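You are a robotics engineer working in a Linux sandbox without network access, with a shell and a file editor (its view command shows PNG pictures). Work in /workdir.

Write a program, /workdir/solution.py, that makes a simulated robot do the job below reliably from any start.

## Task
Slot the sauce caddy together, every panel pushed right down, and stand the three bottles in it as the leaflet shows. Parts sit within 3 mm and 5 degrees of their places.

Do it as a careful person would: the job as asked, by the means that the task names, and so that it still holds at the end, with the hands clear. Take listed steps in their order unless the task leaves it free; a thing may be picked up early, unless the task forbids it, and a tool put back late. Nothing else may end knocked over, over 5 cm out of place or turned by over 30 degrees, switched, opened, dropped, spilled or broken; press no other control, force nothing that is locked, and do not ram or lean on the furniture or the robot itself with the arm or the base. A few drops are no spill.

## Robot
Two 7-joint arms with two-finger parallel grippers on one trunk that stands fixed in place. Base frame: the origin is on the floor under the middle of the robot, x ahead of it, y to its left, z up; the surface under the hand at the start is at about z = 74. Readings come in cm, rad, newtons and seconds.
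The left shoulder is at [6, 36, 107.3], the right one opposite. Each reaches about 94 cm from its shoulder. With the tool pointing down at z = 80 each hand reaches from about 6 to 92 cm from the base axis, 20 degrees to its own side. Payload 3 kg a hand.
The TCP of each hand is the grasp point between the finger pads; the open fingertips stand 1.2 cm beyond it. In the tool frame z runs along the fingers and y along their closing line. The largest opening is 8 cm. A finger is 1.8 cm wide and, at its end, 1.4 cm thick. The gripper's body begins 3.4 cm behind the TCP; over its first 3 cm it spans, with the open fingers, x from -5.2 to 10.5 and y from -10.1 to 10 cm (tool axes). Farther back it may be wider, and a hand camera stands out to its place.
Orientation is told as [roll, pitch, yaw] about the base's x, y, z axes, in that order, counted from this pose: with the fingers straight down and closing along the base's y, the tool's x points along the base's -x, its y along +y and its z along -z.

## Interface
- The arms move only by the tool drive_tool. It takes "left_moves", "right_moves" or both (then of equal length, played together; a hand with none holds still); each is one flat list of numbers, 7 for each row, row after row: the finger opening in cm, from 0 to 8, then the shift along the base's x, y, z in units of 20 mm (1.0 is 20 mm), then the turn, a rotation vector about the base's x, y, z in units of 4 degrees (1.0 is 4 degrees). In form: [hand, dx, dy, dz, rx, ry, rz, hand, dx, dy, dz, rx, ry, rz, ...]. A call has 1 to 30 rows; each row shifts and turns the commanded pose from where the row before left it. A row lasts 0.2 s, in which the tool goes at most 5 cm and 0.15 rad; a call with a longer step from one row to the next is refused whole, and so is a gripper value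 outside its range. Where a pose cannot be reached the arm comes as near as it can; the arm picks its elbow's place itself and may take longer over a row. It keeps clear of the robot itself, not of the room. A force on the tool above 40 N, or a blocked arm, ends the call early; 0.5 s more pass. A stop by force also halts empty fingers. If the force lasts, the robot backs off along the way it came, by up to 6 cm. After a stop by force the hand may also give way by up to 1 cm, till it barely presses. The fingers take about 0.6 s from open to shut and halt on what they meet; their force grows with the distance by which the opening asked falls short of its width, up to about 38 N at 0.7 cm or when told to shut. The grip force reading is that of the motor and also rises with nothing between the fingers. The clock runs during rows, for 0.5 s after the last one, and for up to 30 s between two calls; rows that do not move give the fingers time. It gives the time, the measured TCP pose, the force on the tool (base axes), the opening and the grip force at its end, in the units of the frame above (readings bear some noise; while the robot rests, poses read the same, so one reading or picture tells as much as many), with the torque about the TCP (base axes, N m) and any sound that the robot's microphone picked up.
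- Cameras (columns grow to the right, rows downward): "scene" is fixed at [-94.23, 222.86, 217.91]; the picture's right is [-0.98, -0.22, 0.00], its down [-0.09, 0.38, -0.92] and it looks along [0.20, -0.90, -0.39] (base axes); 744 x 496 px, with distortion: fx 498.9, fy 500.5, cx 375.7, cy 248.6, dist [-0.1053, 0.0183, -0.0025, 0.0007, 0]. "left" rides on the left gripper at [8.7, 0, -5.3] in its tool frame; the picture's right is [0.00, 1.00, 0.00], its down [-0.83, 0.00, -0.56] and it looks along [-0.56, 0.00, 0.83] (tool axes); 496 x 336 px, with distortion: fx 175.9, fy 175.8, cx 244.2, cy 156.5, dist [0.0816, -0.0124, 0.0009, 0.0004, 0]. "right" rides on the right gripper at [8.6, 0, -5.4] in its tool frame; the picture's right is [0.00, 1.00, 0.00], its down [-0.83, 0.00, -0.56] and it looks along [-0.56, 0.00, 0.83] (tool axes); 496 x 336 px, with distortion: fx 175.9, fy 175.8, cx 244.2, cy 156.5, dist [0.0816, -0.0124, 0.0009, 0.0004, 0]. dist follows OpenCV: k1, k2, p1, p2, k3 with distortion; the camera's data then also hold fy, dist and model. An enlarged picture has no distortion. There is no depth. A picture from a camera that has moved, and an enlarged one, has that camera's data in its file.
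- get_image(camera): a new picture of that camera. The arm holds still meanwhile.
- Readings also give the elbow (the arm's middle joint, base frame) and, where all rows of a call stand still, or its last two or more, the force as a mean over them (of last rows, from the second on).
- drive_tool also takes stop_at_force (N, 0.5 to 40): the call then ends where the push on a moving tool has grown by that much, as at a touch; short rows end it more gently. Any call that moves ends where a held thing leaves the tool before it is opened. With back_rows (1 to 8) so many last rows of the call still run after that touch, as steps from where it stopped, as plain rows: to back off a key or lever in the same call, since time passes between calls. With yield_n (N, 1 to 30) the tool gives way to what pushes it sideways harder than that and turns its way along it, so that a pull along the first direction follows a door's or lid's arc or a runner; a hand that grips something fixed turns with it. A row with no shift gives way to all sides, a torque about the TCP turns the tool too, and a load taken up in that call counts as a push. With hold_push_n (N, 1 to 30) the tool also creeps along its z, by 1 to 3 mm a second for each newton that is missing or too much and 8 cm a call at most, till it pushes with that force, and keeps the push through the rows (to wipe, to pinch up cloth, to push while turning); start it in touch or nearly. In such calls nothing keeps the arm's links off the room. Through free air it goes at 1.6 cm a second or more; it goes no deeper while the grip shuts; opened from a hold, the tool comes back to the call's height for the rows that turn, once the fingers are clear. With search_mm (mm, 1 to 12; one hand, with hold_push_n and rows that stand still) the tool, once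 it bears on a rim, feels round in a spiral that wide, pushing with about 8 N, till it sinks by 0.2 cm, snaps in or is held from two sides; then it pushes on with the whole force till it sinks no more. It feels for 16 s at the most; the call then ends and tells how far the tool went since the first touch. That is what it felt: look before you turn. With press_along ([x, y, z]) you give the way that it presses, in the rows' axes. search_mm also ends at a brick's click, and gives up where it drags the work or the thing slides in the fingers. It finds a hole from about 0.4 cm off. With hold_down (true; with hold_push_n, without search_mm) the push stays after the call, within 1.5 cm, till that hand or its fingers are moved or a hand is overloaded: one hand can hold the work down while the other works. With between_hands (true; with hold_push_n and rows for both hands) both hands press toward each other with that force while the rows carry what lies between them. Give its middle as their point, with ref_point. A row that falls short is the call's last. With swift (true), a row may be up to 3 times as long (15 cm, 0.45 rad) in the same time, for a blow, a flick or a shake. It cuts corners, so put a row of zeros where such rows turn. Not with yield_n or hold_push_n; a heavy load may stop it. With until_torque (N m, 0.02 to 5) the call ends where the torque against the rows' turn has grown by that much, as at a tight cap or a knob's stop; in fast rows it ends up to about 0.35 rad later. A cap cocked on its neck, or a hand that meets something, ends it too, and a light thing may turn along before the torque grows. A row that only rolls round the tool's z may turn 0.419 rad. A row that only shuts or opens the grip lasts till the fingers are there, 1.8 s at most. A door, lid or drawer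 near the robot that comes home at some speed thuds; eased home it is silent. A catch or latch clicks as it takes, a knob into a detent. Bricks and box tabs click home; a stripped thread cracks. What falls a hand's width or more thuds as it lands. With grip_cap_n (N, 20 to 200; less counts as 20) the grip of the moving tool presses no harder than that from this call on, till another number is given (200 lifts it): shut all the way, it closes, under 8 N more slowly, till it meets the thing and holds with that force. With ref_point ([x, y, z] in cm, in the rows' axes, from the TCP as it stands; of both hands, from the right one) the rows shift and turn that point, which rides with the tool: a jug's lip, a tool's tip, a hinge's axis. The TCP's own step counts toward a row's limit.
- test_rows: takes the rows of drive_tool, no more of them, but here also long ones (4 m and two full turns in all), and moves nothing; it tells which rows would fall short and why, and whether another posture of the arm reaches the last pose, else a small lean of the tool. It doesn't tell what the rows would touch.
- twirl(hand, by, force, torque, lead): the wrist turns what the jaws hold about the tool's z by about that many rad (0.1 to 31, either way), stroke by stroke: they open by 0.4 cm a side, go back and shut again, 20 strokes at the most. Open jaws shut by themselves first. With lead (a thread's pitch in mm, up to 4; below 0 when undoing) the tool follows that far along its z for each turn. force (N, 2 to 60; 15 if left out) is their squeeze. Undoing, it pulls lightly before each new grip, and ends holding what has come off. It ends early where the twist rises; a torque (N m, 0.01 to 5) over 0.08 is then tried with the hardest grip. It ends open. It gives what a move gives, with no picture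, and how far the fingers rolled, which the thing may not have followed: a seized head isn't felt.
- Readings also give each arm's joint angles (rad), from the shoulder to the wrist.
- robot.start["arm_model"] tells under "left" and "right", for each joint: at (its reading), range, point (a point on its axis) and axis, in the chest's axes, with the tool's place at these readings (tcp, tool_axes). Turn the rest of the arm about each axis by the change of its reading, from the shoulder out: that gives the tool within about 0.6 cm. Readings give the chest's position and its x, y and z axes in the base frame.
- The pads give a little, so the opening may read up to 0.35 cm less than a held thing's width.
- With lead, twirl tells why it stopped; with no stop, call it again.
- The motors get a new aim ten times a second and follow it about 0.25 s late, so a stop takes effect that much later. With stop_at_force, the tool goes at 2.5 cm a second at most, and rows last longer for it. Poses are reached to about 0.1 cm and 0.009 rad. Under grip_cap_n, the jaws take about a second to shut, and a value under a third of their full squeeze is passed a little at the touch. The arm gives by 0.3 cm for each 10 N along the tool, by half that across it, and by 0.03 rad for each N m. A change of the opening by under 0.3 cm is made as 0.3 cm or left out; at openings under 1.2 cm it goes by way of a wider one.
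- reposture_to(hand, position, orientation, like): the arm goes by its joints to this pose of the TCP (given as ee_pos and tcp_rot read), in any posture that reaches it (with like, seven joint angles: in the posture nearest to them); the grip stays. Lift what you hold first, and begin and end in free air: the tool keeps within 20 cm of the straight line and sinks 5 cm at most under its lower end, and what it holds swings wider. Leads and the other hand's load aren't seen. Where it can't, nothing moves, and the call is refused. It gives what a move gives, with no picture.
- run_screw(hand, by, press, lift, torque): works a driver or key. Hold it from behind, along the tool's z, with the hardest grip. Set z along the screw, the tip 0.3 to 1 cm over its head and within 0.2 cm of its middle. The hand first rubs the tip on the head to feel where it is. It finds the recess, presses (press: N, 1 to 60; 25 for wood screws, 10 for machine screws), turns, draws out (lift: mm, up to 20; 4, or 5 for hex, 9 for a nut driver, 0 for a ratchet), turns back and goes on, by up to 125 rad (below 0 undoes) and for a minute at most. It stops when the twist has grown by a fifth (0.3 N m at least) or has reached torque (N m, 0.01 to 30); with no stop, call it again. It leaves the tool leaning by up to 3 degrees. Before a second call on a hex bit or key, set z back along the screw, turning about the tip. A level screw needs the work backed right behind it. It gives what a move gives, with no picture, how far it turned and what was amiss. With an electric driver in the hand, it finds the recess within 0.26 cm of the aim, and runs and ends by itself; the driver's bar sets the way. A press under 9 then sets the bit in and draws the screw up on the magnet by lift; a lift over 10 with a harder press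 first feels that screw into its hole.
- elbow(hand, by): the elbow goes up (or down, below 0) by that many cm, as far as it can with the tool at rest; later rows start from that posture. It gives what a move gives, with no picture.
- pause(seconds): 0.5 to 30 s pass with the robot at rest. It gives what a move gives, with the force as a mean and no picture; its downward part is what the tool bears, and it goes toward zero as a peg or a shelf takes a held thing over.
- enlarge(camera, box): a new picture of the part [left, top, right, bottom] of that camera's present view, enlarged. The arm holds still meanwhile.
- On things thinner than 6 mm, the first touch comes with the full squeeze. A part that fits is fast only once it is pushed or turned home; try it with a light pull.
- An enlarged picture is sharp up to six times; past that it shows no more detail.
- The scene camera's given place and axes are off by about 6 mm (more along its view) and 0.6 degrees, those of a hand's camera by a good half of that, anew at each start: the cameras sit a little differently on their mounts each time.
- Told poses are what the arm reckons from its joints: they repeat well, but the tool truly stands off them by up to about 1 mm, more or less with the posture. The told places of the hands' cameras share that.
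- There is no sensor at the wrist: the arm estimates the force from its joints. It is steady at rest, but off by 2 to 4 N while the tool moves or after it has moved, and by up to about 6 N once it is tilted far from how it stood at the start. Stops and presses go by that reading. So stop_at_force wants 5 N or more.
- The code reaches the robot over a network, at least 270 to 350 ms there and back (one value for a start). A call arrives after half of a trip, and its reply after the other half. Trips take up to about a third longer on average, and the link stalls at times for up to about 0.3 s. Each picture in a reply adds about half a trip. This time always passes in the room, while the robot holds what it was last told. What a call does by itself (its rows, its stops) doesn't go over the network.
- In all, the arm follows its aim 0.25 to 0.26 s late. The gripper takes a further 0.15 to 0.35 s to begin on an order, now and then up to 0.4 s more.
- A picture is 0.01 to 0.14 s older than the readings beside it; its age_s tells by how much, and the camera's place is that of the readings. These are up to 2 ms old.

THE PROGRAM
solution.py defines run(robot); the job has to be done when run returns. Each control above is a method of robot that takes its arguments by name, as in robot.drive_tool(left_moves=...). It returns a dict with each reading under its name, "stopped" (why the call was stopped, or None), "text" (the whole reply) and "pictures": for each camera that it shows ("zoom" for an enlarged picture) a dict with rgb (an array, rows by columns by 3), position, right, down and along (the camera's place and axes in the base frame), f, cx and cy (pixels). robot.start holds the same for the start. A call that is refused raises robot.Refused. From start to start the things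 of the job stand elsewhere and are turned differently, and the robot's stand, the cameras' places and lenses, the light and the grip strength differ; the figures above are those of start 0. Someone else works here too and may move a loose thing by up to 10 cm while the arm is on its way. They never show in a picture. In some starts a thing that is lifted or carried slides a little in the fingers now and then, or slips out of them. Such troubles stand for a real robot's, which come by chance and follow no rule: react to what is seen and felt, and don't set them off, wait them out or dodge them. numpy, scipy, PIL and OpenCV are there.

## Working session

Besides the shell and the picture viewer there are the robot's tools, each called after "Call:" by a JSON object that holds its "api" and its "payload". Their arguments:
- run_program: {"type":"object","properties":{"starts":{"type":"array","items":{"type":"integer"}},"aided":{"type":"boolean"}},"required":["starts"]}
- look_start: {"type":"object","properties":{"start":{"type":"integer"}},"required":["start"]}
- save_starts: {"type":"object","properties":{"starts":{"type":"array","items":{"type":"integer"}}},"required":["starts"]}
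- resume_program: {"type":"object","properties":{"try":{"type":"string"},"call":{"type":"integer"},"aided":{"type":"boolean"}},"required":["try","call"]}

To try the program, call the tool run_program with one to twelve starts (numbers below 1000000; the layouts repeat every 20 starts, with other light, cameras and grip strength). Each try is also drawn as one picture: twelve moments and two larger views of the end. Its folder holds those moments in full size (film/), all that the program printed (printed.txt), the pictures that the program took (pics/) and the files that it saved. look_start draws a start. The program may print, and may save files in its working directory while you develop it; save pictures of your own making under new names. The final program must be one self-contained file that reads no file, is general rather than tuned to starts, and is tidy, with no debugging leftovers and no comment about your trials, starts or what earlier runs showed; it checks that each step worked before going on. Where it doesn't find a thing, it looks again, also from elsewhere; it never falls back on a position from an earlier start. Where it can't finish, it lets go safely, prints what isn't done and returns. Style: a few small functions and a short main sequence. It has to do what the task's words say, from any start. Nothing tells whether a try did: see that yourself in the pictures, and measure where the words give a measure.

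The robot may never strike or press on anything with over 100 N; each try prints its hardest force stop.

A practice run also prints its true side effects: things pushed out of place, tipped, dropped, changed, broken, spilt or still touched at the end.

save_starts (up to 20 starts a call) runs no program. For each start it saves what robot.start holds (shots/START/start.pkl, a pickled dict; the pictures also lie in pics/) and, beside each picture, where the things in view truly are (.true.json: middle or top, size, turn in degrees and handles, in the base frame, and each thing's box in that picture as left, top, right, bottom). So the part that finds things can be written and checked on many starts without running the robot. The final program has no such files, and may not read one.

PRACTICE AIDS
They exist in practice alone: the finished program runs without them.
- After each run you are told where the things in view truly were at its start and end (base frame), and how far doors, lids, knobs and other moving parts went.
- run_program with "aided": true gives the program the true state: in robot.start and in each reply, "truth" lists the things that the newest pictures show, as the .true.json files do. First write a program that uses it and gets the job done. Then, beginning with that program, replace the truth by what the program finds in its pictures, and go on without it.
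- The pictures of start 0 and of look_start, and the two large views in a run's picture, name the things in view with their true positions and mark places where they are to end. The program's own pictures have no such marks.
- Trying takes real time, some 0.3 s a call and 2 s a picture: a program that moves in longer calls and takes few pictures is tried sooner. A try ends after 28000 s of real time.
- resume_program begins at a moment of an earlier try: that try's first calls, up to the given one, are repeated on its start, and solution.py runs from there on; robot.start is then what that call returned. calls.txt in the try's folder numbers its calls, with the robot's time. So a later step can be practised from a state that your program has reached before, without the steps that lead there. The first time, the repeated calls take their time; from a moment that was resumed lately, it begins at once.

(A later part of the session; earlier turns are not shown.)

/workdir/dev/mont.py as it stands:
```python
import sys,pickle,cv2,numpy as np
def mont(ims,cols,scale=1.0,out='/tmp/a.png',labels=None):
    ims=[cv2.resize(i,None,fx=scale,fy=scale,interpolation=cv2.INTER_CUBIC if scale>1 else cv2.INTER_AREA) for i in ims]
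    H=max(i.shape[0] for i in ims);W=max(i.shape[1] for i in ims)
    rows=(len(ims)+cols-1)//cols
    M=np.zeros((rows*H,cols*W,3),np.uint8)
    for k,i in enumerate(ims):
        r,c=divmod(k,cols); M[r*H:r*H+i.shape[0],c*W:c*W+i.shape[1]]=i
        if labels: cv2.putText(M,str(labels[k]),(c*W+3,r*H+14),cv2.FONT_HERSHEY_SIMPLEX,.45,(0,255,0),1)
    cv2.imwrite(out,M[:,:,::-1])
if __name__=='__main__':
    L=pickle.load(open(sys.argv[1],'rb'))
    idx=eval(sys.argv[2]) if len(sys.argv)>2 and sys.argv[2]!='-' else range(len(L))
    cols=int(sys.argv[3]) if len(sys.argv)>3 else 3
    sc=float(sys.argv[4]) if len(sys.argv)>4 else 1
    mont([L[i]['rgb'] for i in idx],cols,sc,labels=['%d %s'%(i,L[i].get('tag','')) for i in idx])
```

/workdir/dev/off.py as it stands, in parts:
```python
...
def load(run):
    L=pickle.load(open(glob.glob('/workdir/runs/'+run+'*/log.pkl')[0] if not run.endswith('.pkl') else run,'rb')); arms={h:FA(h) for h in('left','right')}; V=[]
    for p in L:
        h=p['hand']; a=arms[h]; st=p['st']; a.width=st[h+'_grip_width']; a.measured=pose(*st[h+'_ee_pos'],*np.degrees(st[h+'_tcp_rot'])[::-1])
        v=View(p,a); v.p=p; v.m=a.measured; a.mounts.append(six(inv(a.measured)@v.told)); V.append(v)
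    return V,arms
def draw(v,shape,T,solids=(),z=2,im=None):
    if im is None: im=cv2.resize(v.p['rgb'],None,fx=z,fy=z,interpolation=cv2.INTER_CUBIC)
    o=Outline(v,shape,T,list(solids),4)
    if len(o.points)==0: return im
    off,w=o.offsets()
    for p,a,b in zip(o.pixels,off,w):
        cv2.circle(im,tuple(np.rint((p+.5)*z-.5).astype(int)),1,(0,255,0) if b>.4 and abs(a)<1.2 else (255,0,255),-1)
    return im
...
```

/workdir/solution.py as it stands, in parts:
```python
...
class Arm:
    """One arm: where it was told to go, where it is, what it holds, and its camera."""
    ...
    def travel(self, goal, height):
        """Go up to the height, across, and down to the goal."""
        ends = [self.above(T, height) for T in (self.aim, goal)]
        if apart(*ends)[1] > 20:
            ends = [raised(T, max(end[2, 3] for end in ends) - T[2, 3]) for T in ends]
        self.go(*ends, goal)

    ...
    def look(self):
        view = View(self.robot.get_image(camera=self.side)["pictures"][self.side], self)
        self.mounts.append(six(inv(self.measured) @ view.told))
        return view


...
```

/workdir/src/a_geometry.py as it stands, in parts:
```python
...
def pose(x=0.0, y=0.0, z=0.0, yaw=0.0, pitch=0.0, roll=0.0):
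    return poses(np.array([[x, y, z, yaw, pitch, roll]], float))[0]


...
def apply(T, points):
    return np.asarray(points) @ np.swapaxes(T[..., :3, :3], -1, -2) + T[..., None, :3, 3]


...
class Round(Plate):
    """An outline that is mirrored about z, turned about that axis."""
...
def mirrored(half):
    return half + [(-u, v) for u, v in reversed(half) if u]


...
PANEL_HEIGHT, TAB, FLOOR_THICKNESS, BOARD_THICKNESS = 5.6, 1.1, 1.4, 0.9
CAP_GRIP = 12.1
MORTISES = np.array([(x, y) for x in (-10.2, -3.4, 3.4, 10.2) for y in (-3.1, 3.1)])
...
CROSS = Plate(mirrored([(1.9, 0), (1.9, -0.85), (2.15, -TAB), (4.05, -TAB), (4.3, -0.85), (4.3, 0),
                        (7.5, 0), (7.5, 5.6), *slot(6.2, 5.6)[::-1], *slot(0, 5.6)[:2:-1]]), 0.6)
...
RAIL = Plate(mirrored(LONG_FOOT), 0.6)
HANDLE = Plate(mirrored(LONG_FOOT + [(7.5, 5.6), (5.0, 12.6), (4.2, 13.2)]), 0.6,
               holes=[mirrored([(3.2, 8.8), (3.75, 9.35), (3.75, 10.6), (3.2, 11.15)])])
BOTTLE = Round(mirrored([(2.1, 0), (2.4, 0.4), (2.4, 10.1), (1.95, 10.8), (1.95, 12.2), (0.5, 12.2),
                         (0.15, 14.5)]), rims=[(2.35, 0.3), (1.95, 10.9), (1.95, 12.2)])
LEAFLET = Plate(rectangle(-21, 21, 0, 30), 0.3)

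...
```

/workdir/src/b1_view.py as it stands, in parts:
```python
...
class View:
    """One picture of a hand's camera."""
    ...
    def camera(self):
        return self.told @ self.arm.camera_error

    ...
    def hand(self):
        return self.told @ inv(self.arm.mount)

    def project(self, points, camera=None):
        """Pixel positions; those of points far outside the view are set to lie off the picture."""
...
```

View /workdir/runs/014_start3/film.png

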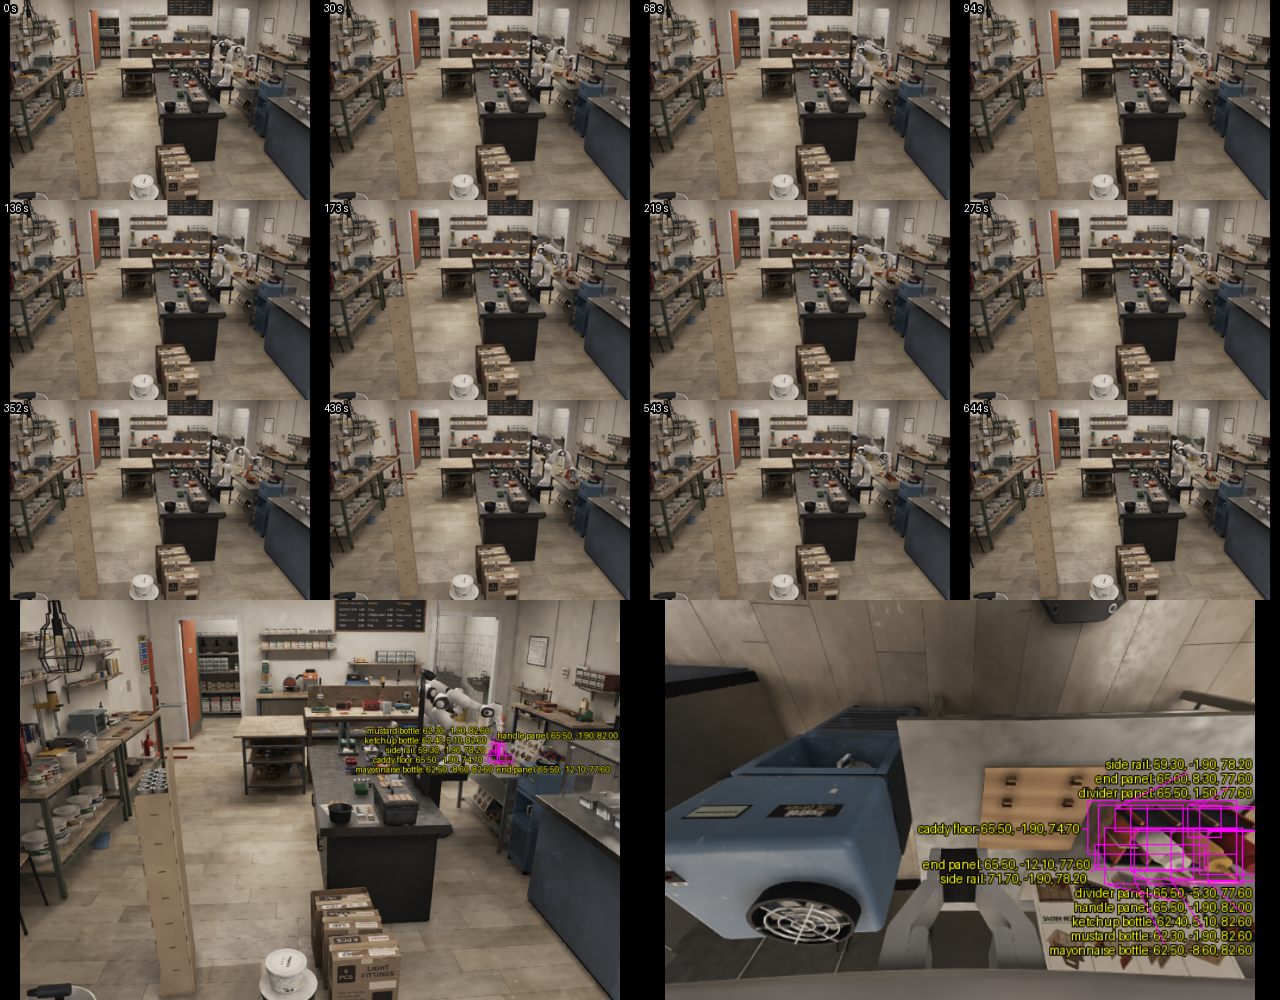

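```bash
cd /workdir; grep -vE "^\S+ +(drive|pic)" runs/014_start3/log.txt | tr -s ' ' | cut -c1-175
```

```text
5|8 find_caddy [ 65.83 -1.95 74.44 -90.04 -0. 0. ] 0.88
15|30 calibrated [-0.21 -0.03 -0.32 0.21 0.42 0.02] [ 65.62 -1.84 74.69 -90.09 0. 0. ] [0.88 0.91 0.92 0.87 0.9 ]
15|30 leaflet [ 80.51 -7.58 74.38 -86.58 0.78 -29.44] 0.9
21|44 search handle panel [ 65.62 -31.06 74.86 90.41 -0. 0. ] [0.69 0.51 0.4 0.34]
21|44 search side rail [ 51.65 -31.18 74.72 90.39 -0. 0. ] [0.85 0.83 0.3 0.27]
21|44 search side rail [ 57.63 -31.12 74.81 90.36 -0. 0. ] [0.83 0.3 0.27 0.19]
26|68 find_caddy [ 65.4 -2.47 74.66 -90.18 -0. 0. ] 0.89
36|89 calibrated [ 0.23 0.22 -0.03 -0.12 0.35 0.07] [ 65.65 -2.02 74.65 -90.02 0. 0. ] [0.89 0.91 0.92 0.89 0.86]
42|99 search divider panel [51.27 19.82 76.01 -0.03 -0. 0. ] [0.71 0.69 0.35 0.33]
42|99 search divider panel [51.28 24.38 76.03 -0.12 -0. 0. ] [0.69 0.35 0.33 0.31]
42|99 search end panel [51.3 33.58 75.86 -0.09 -0. 0. ] [0.8 0.69 0.65 0.53]
42|99 search end panel [51.31 28.98 75.91 0.14 -0. 0. ] [0.69 0.65 0.53 0.4 ]
42|99 search ketchup bottle [68.96 19.06 74.27 0. -0. 0. ] [0.75 0.37 0.36 0.27]
42|99 search mustard bottle [65.44 40.68 76.24 91.95 90. 0. ] [0.83 0.57 0.51 0.3 ]
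42|99 search mayonnaise bottle [68.79 26.66 74.56 0. -0. 0. ] [0.78 0.47 0.45 0.44]
42|99 ===== divider panel
43|99 plan divider panel left 1.02 grip [ 0. 0. 4.3 0. -0. 0. ] pick [51.27 19.82 80.31 -0.03 -0. 0. ] place [65.65 -5.42 79.65 -0.02 -0. 0. ]
52|136 held [-0. -0.12 -4.53 0.14 0.08 -0.03] 0.87 true [-0.11 0.18 0.25] t0
52|136 floor [ 65.68 -2.05 74.65 -90.04 -0. 0. ] 0.85
54|138 held [ 0.01 -0.12 -4.53 0.24 -0.11 0.02] 0.81 true [-0.11 0.15 0.24] t0
54|138 floor [ 65.71 -2.04 74.59 -90.02 -0. 0. ] 0.85
55|140 aim [65.7 -5.33 79.82 -0.25 0.11 -0.02] off [ 0.13 0.08 1.61 0.03 -0.28 -0.09]
56|143 left 0.33
65|159 proud [0.11 0.12]
65|159 ===== divider panel
66|159 plan divider panel left 0.51 grip [ 0. 0. 4.3 0. -0. 0. ] pick [51.28 24.38 80.33 -0.12 -0. 0. ] place [65.71 1.36 79.59 -0.02 -0. 0. ]
75|176 held [ 0.2 -0.11 -3.99 0.09 -2.57 -0.01] 0.77 true [-0.2 0.14 -0.15] t0
75|176 floor [ 65.69 -2.04 74.64 -89.93 -0. 0. ] 0.81
77|179 held [ 0.08 -0.12 -4.31 0.28 -0.55 -0.02] 0.79 true [-0.08 0.17 0.1 ] t3
77|179 floor [ 65.73 -2.03 74.6 -89.93 -0. 0. ] 0.82
78|181 aim [65.68 1.49 79.61 -0.21 0.55 0.02] off [-0.05 -0.03 1.57 -0.02 0.26 -0.13]
79|183 left 0.48
89|201 proud [0.14 0.12]
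89|201 ===== end panel
90|201 plan end panel left 1.77 grip [-3.1 0. 4.3 0. -0. 0. ] pick [48.2 33.58 80.16 -0.09 -0. 0. ] place [ 62.64 -12.23 79.6 0.07 -0. 0. ]
99|219 held [ 3.4 -0.12 -4.34 0.24 -0.17 -0.07] 0.9 true [-0.35 0.19 0.24] t0
99|219 floor [ 65.64 -2.05 74.62 -89.85 -0. 0. ] 0.74
101|222 held [ 3.4 -0.13 -4.34 0.2 -0.24 -0.11] 0.91 true [-0.28 0.11 0.23] t0
101|222 floor [ 65.68 -2.05 74.61 -89.85 -0. 0. ] 0.79
102|224 aim [ 62.33 -12.13 79.67 -0.06 0.24 0.11] off [-0.02 0.09 1.51 -0.17 -0.24 -0.11]
103|227 left 0.37
109|238 proud [0.1]
109|238 ===== end panel
110|238 plan end panel left 1.01 grip [-3.1 0. 4.3 0. -0. 0. ] pick [48.21 28.97 80.21 0.14 -0. 0. ] place [62.56 8.14 79.61 0.15 -0. 0. ]
119|255 held [ 3.48 -0.12 -4.41 0.29 -0.37 -0.03] 0.88 true [-0.39 0.17 0.22] t0
119|255 floor [ 65.63 -2.05 74.59 -90.18 -0. 0. ] 0.74
121|258 held [ 3.42 -0.11 -4.4 0.28 -0.17 -0. ] 0.86 true [-0.28 0.09 0.22] t0
121|258 floor [ 65.61 -2.04 74.62 -90.13 -0. 0. ] 0.71
122|260 aim [62.23 8.29 79.72 -0.41 0.17 0. ] off [-0.04 0.09 1.58 0.12 0.46 0.29]
127|276 left 1.46
129|277 held [ 3.41 -0.12 -4.35 0.22 -0.26 -0.01] 0.89 true [-0.34 0.12 0.17] t0
129|277 floor [ 65.66 -2.07 74.61 -90.13 -0. 0. ] 0.72
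130|279 aim [62.29 8.27 79.67 -0.35 0.26 0.01] off [-0.1 0.04 1.64 -0.33 0.03 -0.24]
135|295 left 1.48
137|296 held [ 3.43 -0.12 -4.33 0.28 -0.34 -0.02] 0.87 true [-0.3 0.15 0.23] t0
137|296 floor [ 65.64 -2.05 74.62 -90.17 -0. 0. ] 0.74
138|298 aim [62.26 8.29 79.67 -0.45 0.34 0.02] off [-0.08 0.08 1.64 -0.06 -0.11 0.27]
143|314 left 1.44
145|315 held [ 3.3 -0.12 -4.23 0.19 -0.72 -0.03] 0.88 true [-0.22 0.13 0.18] t0
145|315 floor [ 65.64 -2.05 74.59 -90.17 -0. 0. ] 0.74
146|317 aim [62.42 8.29 79.56 -0.36 0.72 0.02] off [-0.09 -0.01 1.55 -0.16 0.19 0.15]
147|319 left 0.44
156|341 proud [0.11 0.16]
156|341 ===== handle panel
157|341 plan handle panel right 0.59 grip [ 0. 0. 12.2 0. -0. 0. ] pick [ 65.62 -31.06 87.06 90.41 -0. 0. ] place [65.64 -2.05 87.49 89.83 -0. 0. ]
168|366 held [ -0.42 0.01 -12.36 0.19 2.1 0.07] 0.91 true [ 0.03 0.16 -0.08] t0
168|366 floor [ 65.49 -1.88 74.64 -90.05 -0. 0. ] 0.75
170|368 held [ -0.48 0.01 -12.34 0.21 2.29 0.1 ] 0.88 true [-0.04 0.18 -0.03] t2
170|368 floor [ 65.49 -1.87 74.68 -90.14 -0. 0. ] 0.77
171|371 aim [65.49 -1.89 87.73 89.66 -2.29 -0.09] off [ 0.08 0.03 6.1 0.12 -0.35 -0.09]
172|375 left 0.57
178|386 proud [0.05]
178|386 ===== side rail
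179|386 plan side rail right 4.23 grip [ -8.3 0. 4.7 0. -15. 0. ] pick [ 51.7 -39.48 79.42 90.39 -15. 0. ] place [ 71.67 -10.19 80.08 89.86 -15. 0. ]
188|404 held [ 6.85 0.02 -6.5 0.12 14.58 -0.02] 0.94 true [ 0.03 -0.14 0.04] t0
188|404 floor [ 65.5 -1.82 74.65 -90.06 -0. 0. ] 0.78
190|406 held [ 6.81 0.01 -6.61 0.07 15.14 -0.03] 0.9 true [-0.04 -0.22 0.14] t0
190|406 floor [ 65.48 -1.81 74.68 -90.04 -0. 0. ] 0.78
191|409 aim [ 71.69 -10.12 79.98 89.88 -15.14 0.05] off [ 0.04 0.05 6.06 -0.14 0.13 0.06]
192|412 left -0.14
198|424 proud [0.05]
198|424 ===== side rail
199|424 plan side rail right 4.09 grip [ -8.3 0. 4.7 0. -15. 0. ] pick [ 57.68 -39.42 79.51 90.36 -15. 0. ] place [ 59.28 -10.11 80.08 89.96 -15. 0. ]
208|440 held [ 6.76 0. -6.51 0.11 15.19 0.03] 0.94 true [-0.01 -0.12 -0.02] t0
208|440 floor [ 65.49 -1.87 74.65 -89.99 -0. 0. ] 0.74
210|443 held [ 6.82 -0.01 -6.5 -0.04 14.76 0.08] 0.92 true [-0.04 -0.06 -0.01] t0
210|443 floor [ 65.55 -1.85 74.67 -90.2 -0. 0. ] 0.74
211|446 aim [ 59.31 -10.07 79.92 89.87 -14.76 -0.1 ] off [-0. 0.17 6.06 -0.09 0.09 0.43]
212|449 left -0.14
221|469 proud [0.06 0.06]
221|469 ===== ketchup bottle
222|469 test_rows: left hand would fall short: row 2, 3, 4, 5, 6, 7 (row 2: the arm would meet the other arm; short by 2.0 cm and 0.035 rad; no clear posture reaches the last 
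223|469 test_rows: left hand would fall short: row 2, 3, 4, 5, 6, 7 (row 2: the arm would meet the other arm; short by 1.7 cm and 0.017 rad; no clear posture reaches the last 
224|469 test_rows: left hand would fall short: row 5, 6, 7 (row 5: the arm would meet the other arm; short by 15.5 cm and 1.03 rad; no clear posture reaches the last pose from
225|469 test_rows: left hand would fall short: row 2, 3, 4, 5, 6, 7 (row 2: the arm would meet the other arm; short by 0.4 cm and 0.0 rad; no clear posture reaches the last po
226|469 test_rows: left hand would fall short: row 5, 6, 7 (row 5: the arm would meet the other arm; short by 14.8 cm and 0.995 rad; no clear posture reaches the last pose fro
227|469 test_rows: left hand would fall short: row 2, 3, 4, 5, 6, 7 (row 2: the arm would meet the other arm; short by 1.1 cm and 0.017 rad; no clear posture reaches the last 
228|469 test_rows: left hand would fall short: row 2, 3, 4, 5, 6, 7, 8, 9 (row 2: the arm would meet the other arm; short by 2.0 cm and 0.035 rad; no clear posture reaches the
229|469 test_rows: left hand would fall short: row 2, 3, 4, 5, 6, 7, 8, 9 (row 2: the arm would meet the other arm; short by 1.7 cm and 0.017 rad; no clear posture reaches the
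230|469 test_rows: left hand would fall short: row 6, 7, 8, 9 (row 6: the arm would meet the other arm; short by 4.8 cm and 0.646 rad; no clear posture reaches the last pose f
231|469 test_rows: left hand would fall short: row 2, 3, 4, 5, 6, 7 (row 2: the arm would meet the other arm; short by 2.0 cm and 0.035 rad; no clear posture reaches the last 
232|469 test_rows: left hand would fall short: row 2, 3, 4, 5, 6, 7, 8 (row 2: the arm would meet the other arm; short by 1.7 cm and 0.017 rad; no clear posture reaches the la
233|469 test_rows: left hand would fall short: row 5, 6, 7 (row 5: the arm would meet the other arm; short by 15.3 cm and 0.524 rad; no clear posture reaches the last pose fro
234|469 test_rows: left hand would fall short: row 2, 3, 4, 5, 6, 7, 8, 9 (row 2: the arm would meet the other arm; short by 0.4 cm and 0.0 rad; no clear posture reaches the l
235|469 test_rows: left hand would fall short: row 6, 7, 8, 9 (row 6: the arm would meet the other arm; short by 3.8 cm and 0.524 rad; no clear posture reaches the last pose f
236|469 test_rows: left hand would fall short: row 2, 3, 4, 5, 6, 7, 8, 9, 10 (row 2: the arm would meet the other arm; short by 1.1 cm and 0.017 rad; no clear posture reaches
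236|469 TROUBLE no grip on the ketchup bottle leaves the hand room
241|487 find_caddy [ 65.56 -1.98 74.56 -89.89 -0. 0. ] 0.75
247|506 search ketchup bottle [68.97 19.02 74.27 0. -0. 0. ] [0.77 0.38 0.31 0.3 ]
247|506 search mustard bottle [65.43 40.67 76.27 91.82 90. 0. ] [0.8 0.49 0.49 0.29]
247|506 search mayonnaise bottle [68.8 26.65 74.55 0. -0. 0. ] [0.77 0.51 0.47 0.45]
248|506 plan ketchup bottle left 0.29 grip [ 0. 0. 12.1 0. -0. 0. ] pick [ 68.97 19.02 86.37 -45. -0. 0. ] place [62.45 4.81 87.36 0.11 -0. 0. ]
257|530 held [ 0.27 -0.13 -12.19 -0.19 -1.26 0.02] 0.67 true [-0.25 0.11 0.5 ] t1
257|530 floor [ 65.56 -2.02 74.63 -90.12 -0. 0. ] 0.75
259|533 held [ 0. -0.16 -12.14 -0.22 -0.3 0.01] 0.75 true [-0.12 0.15 0.45] t1
259|533 floor [ 65.57 -2.03 74.6 -90.08 -0. 0. ] 0.81
260|536 aim [62.54 4.94 87.45 0.14 0.3 -0.01] off [-0. 0.04 6.12 0.26 -0.08 -0.1 ]
261|540 left 0.16
263|544 ===== mustard bottle
264|544 plan mustard bottle left 7.82 grip [ 0. 0. 11.95 0. -55. 0. ] pick [65.05 52.61 76.27 91.82 35. 0. ] place [ 65.24 46.66 85.82 -15. -55. 0. ]
275|568 held [-9.81 0.04 -6.89 -0.99 54.45 0.07] 0.76 true [-0.22 0.23 0.28] t1
280|576 plan mustard bottle left 4.29 grip [ 0. 0. 12.1 0. -15. 0. ] pick [ 65.41 46.67 85.87 -15.22 -14.76 0.24] place [ 62.47 -2.02 87.4 -0.08 -15. 0. ]
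289|593 held [ -2.97 -0.09 -11.87 -0.56 14.16 0.02] 0.73 true [-0.23 0.1 0.36] t0
289|593 floor [ 65.54 -2.05 74.59 -90.01 -0. 0. ] 0.74
291|596 held [ -3.09 -0.13 -11.79 -0.52 14.3 0.01] 0.81 true [-0.08 0.16 0.32] t1
291|596 floor [ 65.57 -2.03 74.57 -90.07 -0. 0. ] 0.74
292|598 aim [ 62.54 -1.86 87.46 0.48 -14.3 -0.15] off [-0.1 0. 6.11 0.36 0.38 0.14]
293|603 left 0.3
295|606 ===== mayonnaise bottle
296|606 plan mayonnaise bottle left 2.24 grip [ 0. 0. 12.1 0. -15. 0. ] pick [ 68.8 26.65 86.65 -30. -15. 0. ] place [ 62.46 -8.82 87.37 -90.07 -15. 0. ]
305|623 held [ -3.13 -0.13 -11.73 0.16 16.48 -0.06] 0.74 true [-0.01 0.31 0.27] t0
305|623 floor [ 65.44 -1.98 74.57 -89.85 -0. 0. ] 0.8
307|626 held [ -3.09 -0.14 -11.74 0.72 16.32 0.05] 0.74 true [0.03 0.3 0.33] t1
307|626 floor [ 65.47 -1.98 74.59 -90.04 -0. 0. ] 0.76
308|628 aim [ 62.48 -8.45 87.43 -90.78 -16.32 0.16] off [ 0. -0.13 6. -0.34 -0.06 -0.26]
309|633 left 0.35
313|643 real 598 s cpu 87 s
```

```bash
cd /workdir; grep -E "pic |held" runs/014_start3/log.txt | awk '/pic/{p=$3} /held/{printf "%s ", p}'; cat > dev/t5.py <<'E'
from off import *
V,arms=load('014_start3')
arms['right'].camera_error=pose(-0.21,-0.03,-0.32,0.21,0.42,0.02); arms['left'].camera_error=pose(0.23,0.22,-0.03,-0.12,0.35,0.07)
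ims=[]
for i,sh,H in((23,CROSS,pose(0,-.12,-4.4)),(26,CROSS,pose(0,-.12,-4.4)),(31,CROSS,pose(3.1,-.12,-4.2)),(42,HANDLE,pose(-0.48,0.01,-12.34,0.21,2.29)),(45,RAIL,pose(6.85,0.02,-6.5,0.12,14.58)),(58,BOTTLE,pose(0,-.12,-11.6))):
    v=V[i]; ims.append(draw(v,sh,v.hand@H,z=3)[:900,590:890])
mont(ims,6)
E
cd dev; python3 t5.py
```

```text
22 23 26 27 30 31 34 35 36 37 38 41 42 45 46 49 50 58 59 62 65 66 69 70 
```

View /tmp/a.png

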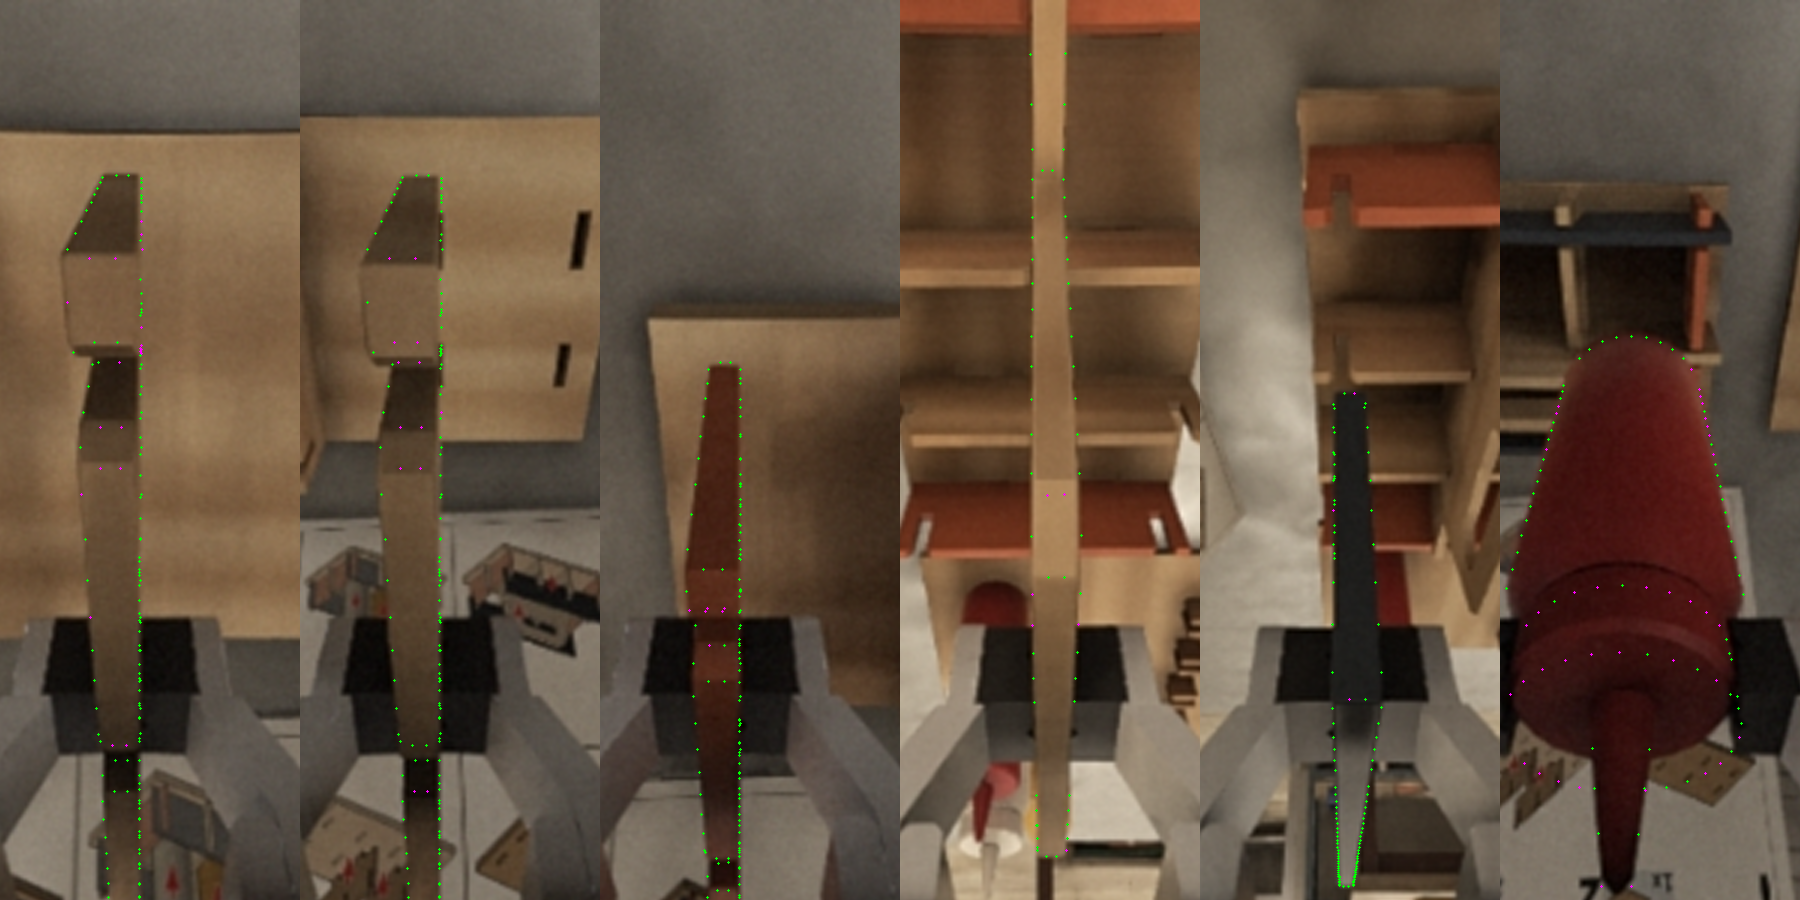

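```bash
cd /workdir; cat > dev/t6.py <<'E'
from off import *
V,arms=load('014_start3')
arms['right'].camera_error=pose(-0.21,-0.03,-0.32,0.21,0.42,0.02); arms['left'].camera_error=pose(0.23,0.22,-0.03,-0.12,0.35,0.07)
def rect(v,T,ur,vr,s,shape):
    U,W=np.meshgrid(np.arange(*ur,1/s),np.arange(vr[1],vr[0],-1/s))
    P=apply(T,np.dstack([U,0*U,W])); im=cv2.remap(v.p['rgb'],v.project(P).astype(np.float32),None,cv2.INTER_CUBIC)
    im=np.clip(im*1.6,0,255).astype(np.uint8)
    for loop in shape.loops:
        for u,w in loop: cv2.circle(im,(int((u-ur[0])*s),int((vr[1]-w)*s)),2,(0,255,255),-1)
    for w in range(int(vr[0])+1,int(vr[1])+1): cv2.putText(im,'-%d'%w,(0,int((vr[1]-w)*s)+4),0,.4,(0,255,0))
    return im
ims=[]
for i,c in((19,(68.8,26.7)),(16,(68.8,26.7)),(21,(68.8,26.7)),(57,(68.7,19.2)),(68,(68.8,26.7))):
    v=V[i]; d=v.camera[:2,3]-c; print(i,v.camera[:3,3])
    ims.append(rect(v,pose(*c,74.9,np.degrees(np.arctan2(d[1],d[0]))+90),(-3.5,3.5),(-1,16),45,BOTTLE))
mont(ims,5)
E
cd dev; python3 t6.py; python3 - <<'E'
import pickle
L=pickle.load(open('/workdir/runs/014_start3/log.pkl','rb'))
print([t for t in L[57]['truth'] if 'ketchup' in t['name']], [t for t in L[42]['truth'] if 'handle' in t['name']])
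E
```

```text
19 [ 59.73  30.16 112.13]
16 [ 52.96   7.71 101.49]
21 [42.91 19.94 90.  ]
57 [63.01 25.08 95.8 ]
68 [60.59 31.62 93.86]
[{'name': 'ketchup bottle', 'centre': [68.7, 19.2, 82.1], 'size': [4.8, 4.8, 14.5], 'yaw': -90.0, 'tilt': 0, 'foot_top_z': [74.9, 89.4]}] [{'name': 'handle panel', 'centre': [65.4, -1.7, 89.0], 'size': [23.2, 0.6, 13.2], 'yaw': -90.0, 'tilt': 2, 'foot_top_z': [82.0, 95.9]}]
```

View /tmp/a.png

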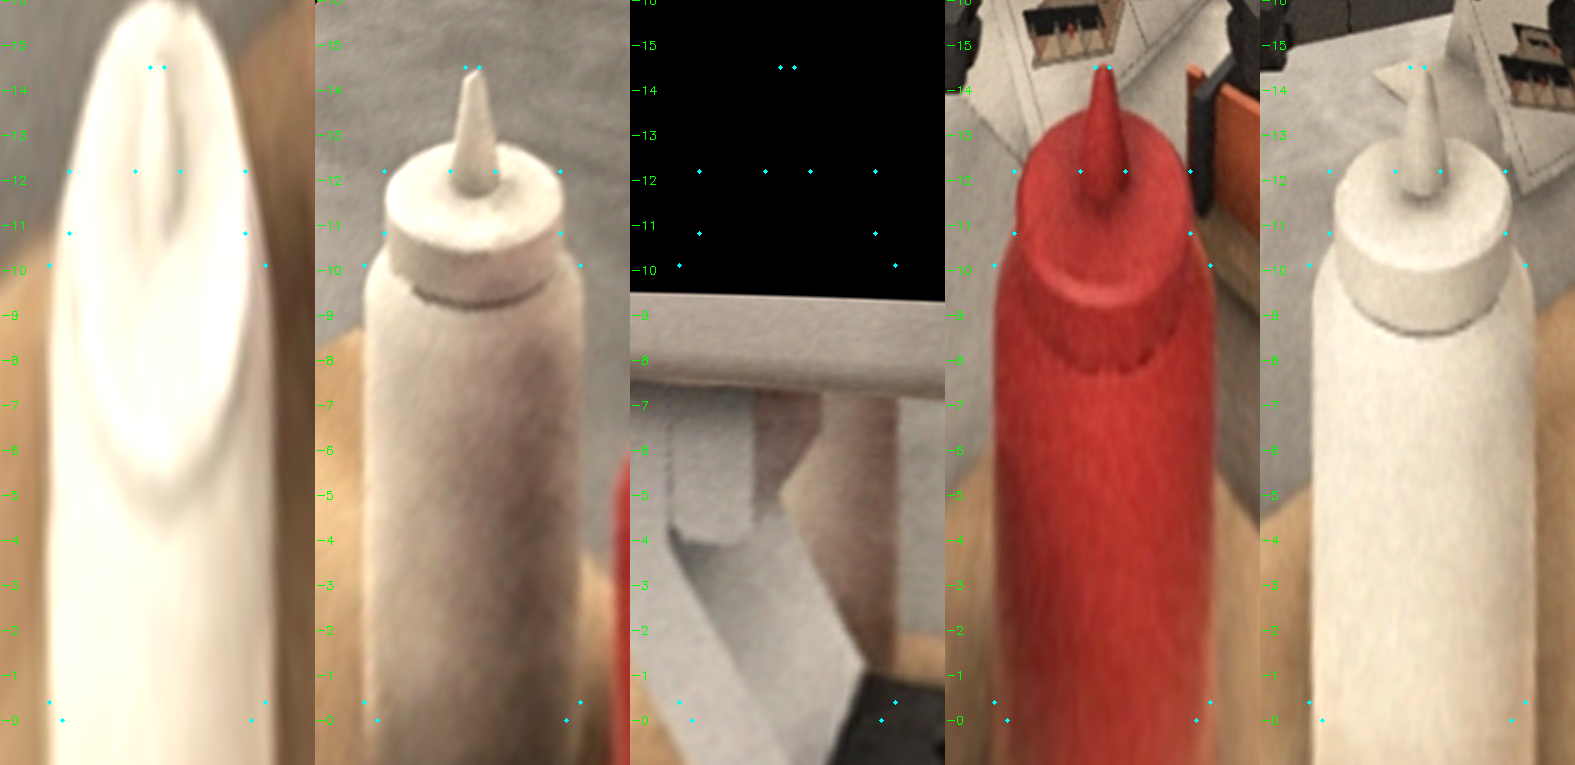

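```bash
cd /workdir; python3 - <<'E'
p='/workdir/src/a_geometry.py'; s=open(p).read()
a=s.index("BOTTLE = Round("); b=s.index("LEAFLET = ")
s=s[:a]+'''BOTTLE = Round(mirrored([(2.1, 0), (2.4, 0.4), (2.4, 9.9), (1.93, 10.6), (1.93, 11.8), (0.52, 11.9),
                         (0.14, 14.5)]), rims=[(2.35, 0.3), (1.93, 10.65), (1.93, 11.75)])
'''+s[b:]
s=s.replace("CAP_GRIP = 12.1","CAP_GRIP = 11.95")
open(p,'w').write(s)
E
cat > /tmp/side.py <<'E'
def run(robot):
    import pickle
    L,R=Arm(robot,'left'),Arm(robot,'right')
    L.travel(pose(36,50,108),92)
    Z=[]
    def zoom(a,T,pts):
        v=a.look(); px=v.project(apply(T,pts)); lo=np.maximum(px.min(0)-8,0); hi=np.minimum(px.max(0)+8,[495,335])
        p=list(robot.enlarge(camera=a.side,box=[int(x) for x in(*lo,*hi)])['pictures'].values())[0]; Z.append(p)
    R.travel(pose(57,-31.1,97,0,-25),92); zoom(R,pose(65.6,-31.1,74.9,90),[(x,0,z) for x in(-12,12) for z in(0,14)])
    R.travel(pose(44,-31.1,86,0,-25),92); zoom(R,pose(51.6,-31.1,74.9,90),[(x,0,z) for x in(-12,12) for z in(0,6)])
    R.travel(pose(36,-45,108),92)
    L.travel(pose(51.3,45,86,-90,-20),92); zoom(L,pose(51.3,33.7,76),[(x,0,z) for x in(-8,8) for z in(-1,6)])
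    pickle.dump(Z,open('zoom.pkl','wb'))
E
cat src/a*.py src/b*.py src/c*.py /tmp/side.py dev/hook.py > solution.py
```

```text
(no output)
```

Call:
{"api": "run_program", "payload": {"starts": [3], "aided": true}}

```text
start 3: the program ran to its end; ended at 21 s after 11 calls; force stops 0; side effects: none; picture: runs/015_start3/film.png
truly, at the start (base frame, cm): caddy floor middle [65.6, -1.9, 74.7], turned -90.0 degrees; end panel middle [51.3, 33.7, 78.2], turned -90.0 degrees; divider panel middle [51.3, 24.5, 78.2], turned -90.0 degrees; divider panel middle [51.2, 19.9, 78.2], turned -90.0 degrees; end panel middle [51.3, 29.1, 78.2], turned -90.0 degrees; side rail middle [51.6, -31.2, 77.7], turned -90.0 degrees; side rail middle [57.6, -31.2, 77.7], turned -90.0 degrees; handle panel middle [65.6, -31.1, 81.5], turned -90.0 degrees; ketchup bottle middle [68.7, 19.2, 82.1], turned -90.0 degrees; mustard bottle middle [65.2, 48.4, 76.4], turned 2.0 degrees; mayonnaise bottle middle [68.8, 26.7, 82.1], turned -90.0 degrees; caddy rail board middle [61.6, -31.2, 75.2], turned -90.0 degrees; caddy divider board middle [57.8, 26.8, 75.4], turned -90.0 degrees; sauce caddy leaflet middle [90.0, -7.1, 87.3], turned -87.0 degrees
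truly, at the end (base frame, cm): caddy floor middle [65.6, -1.9, 74.7], turned -90.0 degrees; end panel middle [51.3, 33.7, 78.2], turned -90.0 degrees; divider panel middle [51.3, 24.5, 78.2], turned -90.0 degrees; divider panel middle [51.2, 19.9, 78.2], turned -90.0 degrees; end panel middle [51.3, 29.1, 78.2], turned -90.0 degrees; side rail middle [51.6, -31.2, 77.7], turned -90.0 degrees; side rail middle [57.6, -31.2, 77.7], turned -90.0 degrees; handle panel middle [65.6, -31.1, 81.5], turned -90.0 degrees; ketchup bottle middle [68.7, 19.2, 82.1], turned -90.0 degrees; mustard bottle middle [65.2, 48.4, 76.4], turned 2.0 degrees; mayonnaise bottle middle [68.8, 26.7, 82.1], turned -90.0 degrees; caddy divider board middle [57.8, 26.8, 75.4], turned -90.0 degrees; caddy rail board middle [61.6, -31.2, 75.2], turned -90.0 degrees
```

```bash
cd /workdir; cat > dev/t6.py <<'E'
from off import *
Z=pickle.load(open('../runs/015_start3/zoom.pkl','rb'))
class A: width=8
def rect(p,err,T,ur,vr,s,shape):
    a=A(); a.camera_error=err; v=View(p,a)
    U,W=np.meshgrid(np.arange(*ur,1/s),np.arange(vr[1],vr[0],-1/s))
    P=apply(T,np.dstack([U,0*U,W])); im=cv2.remap(p['rgb'],v.project(P).astype(np.float32),None,cv2.INTER_CUBIC)
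    im=np.clip(im*1.6,0,255).astype(np.uint8)
    for loop in shape.loops:
        for u,w in loop: cv2.circle(im,(int((u-ur[0])*s),int((vr[1]-w)*s)),2,(0,255,255),-1)
    return im
R=pose(-0.21,-0.03,-0.32,0.21,0.42,0.02); L=pose(0.23,0.22,-0.03,-0.12,0.35,0.07)
a=rect(Z[0],R,pose(65.32,-31.08,74.9,90),(-12.5,12.5),(4,14.5),60,HANDLE)
c=rect(Z[2],L,pose(51.28,33.98,76),(-8.3,8.3),(1.5,6.5),90,CROSS)
cv2.imwrite('/tmp/a.png',np.vstack([a[:,:1490],c[:,:1490]])[...,::-1])
E
cd dev; python3 t6.py
```

```text
(no output)
```

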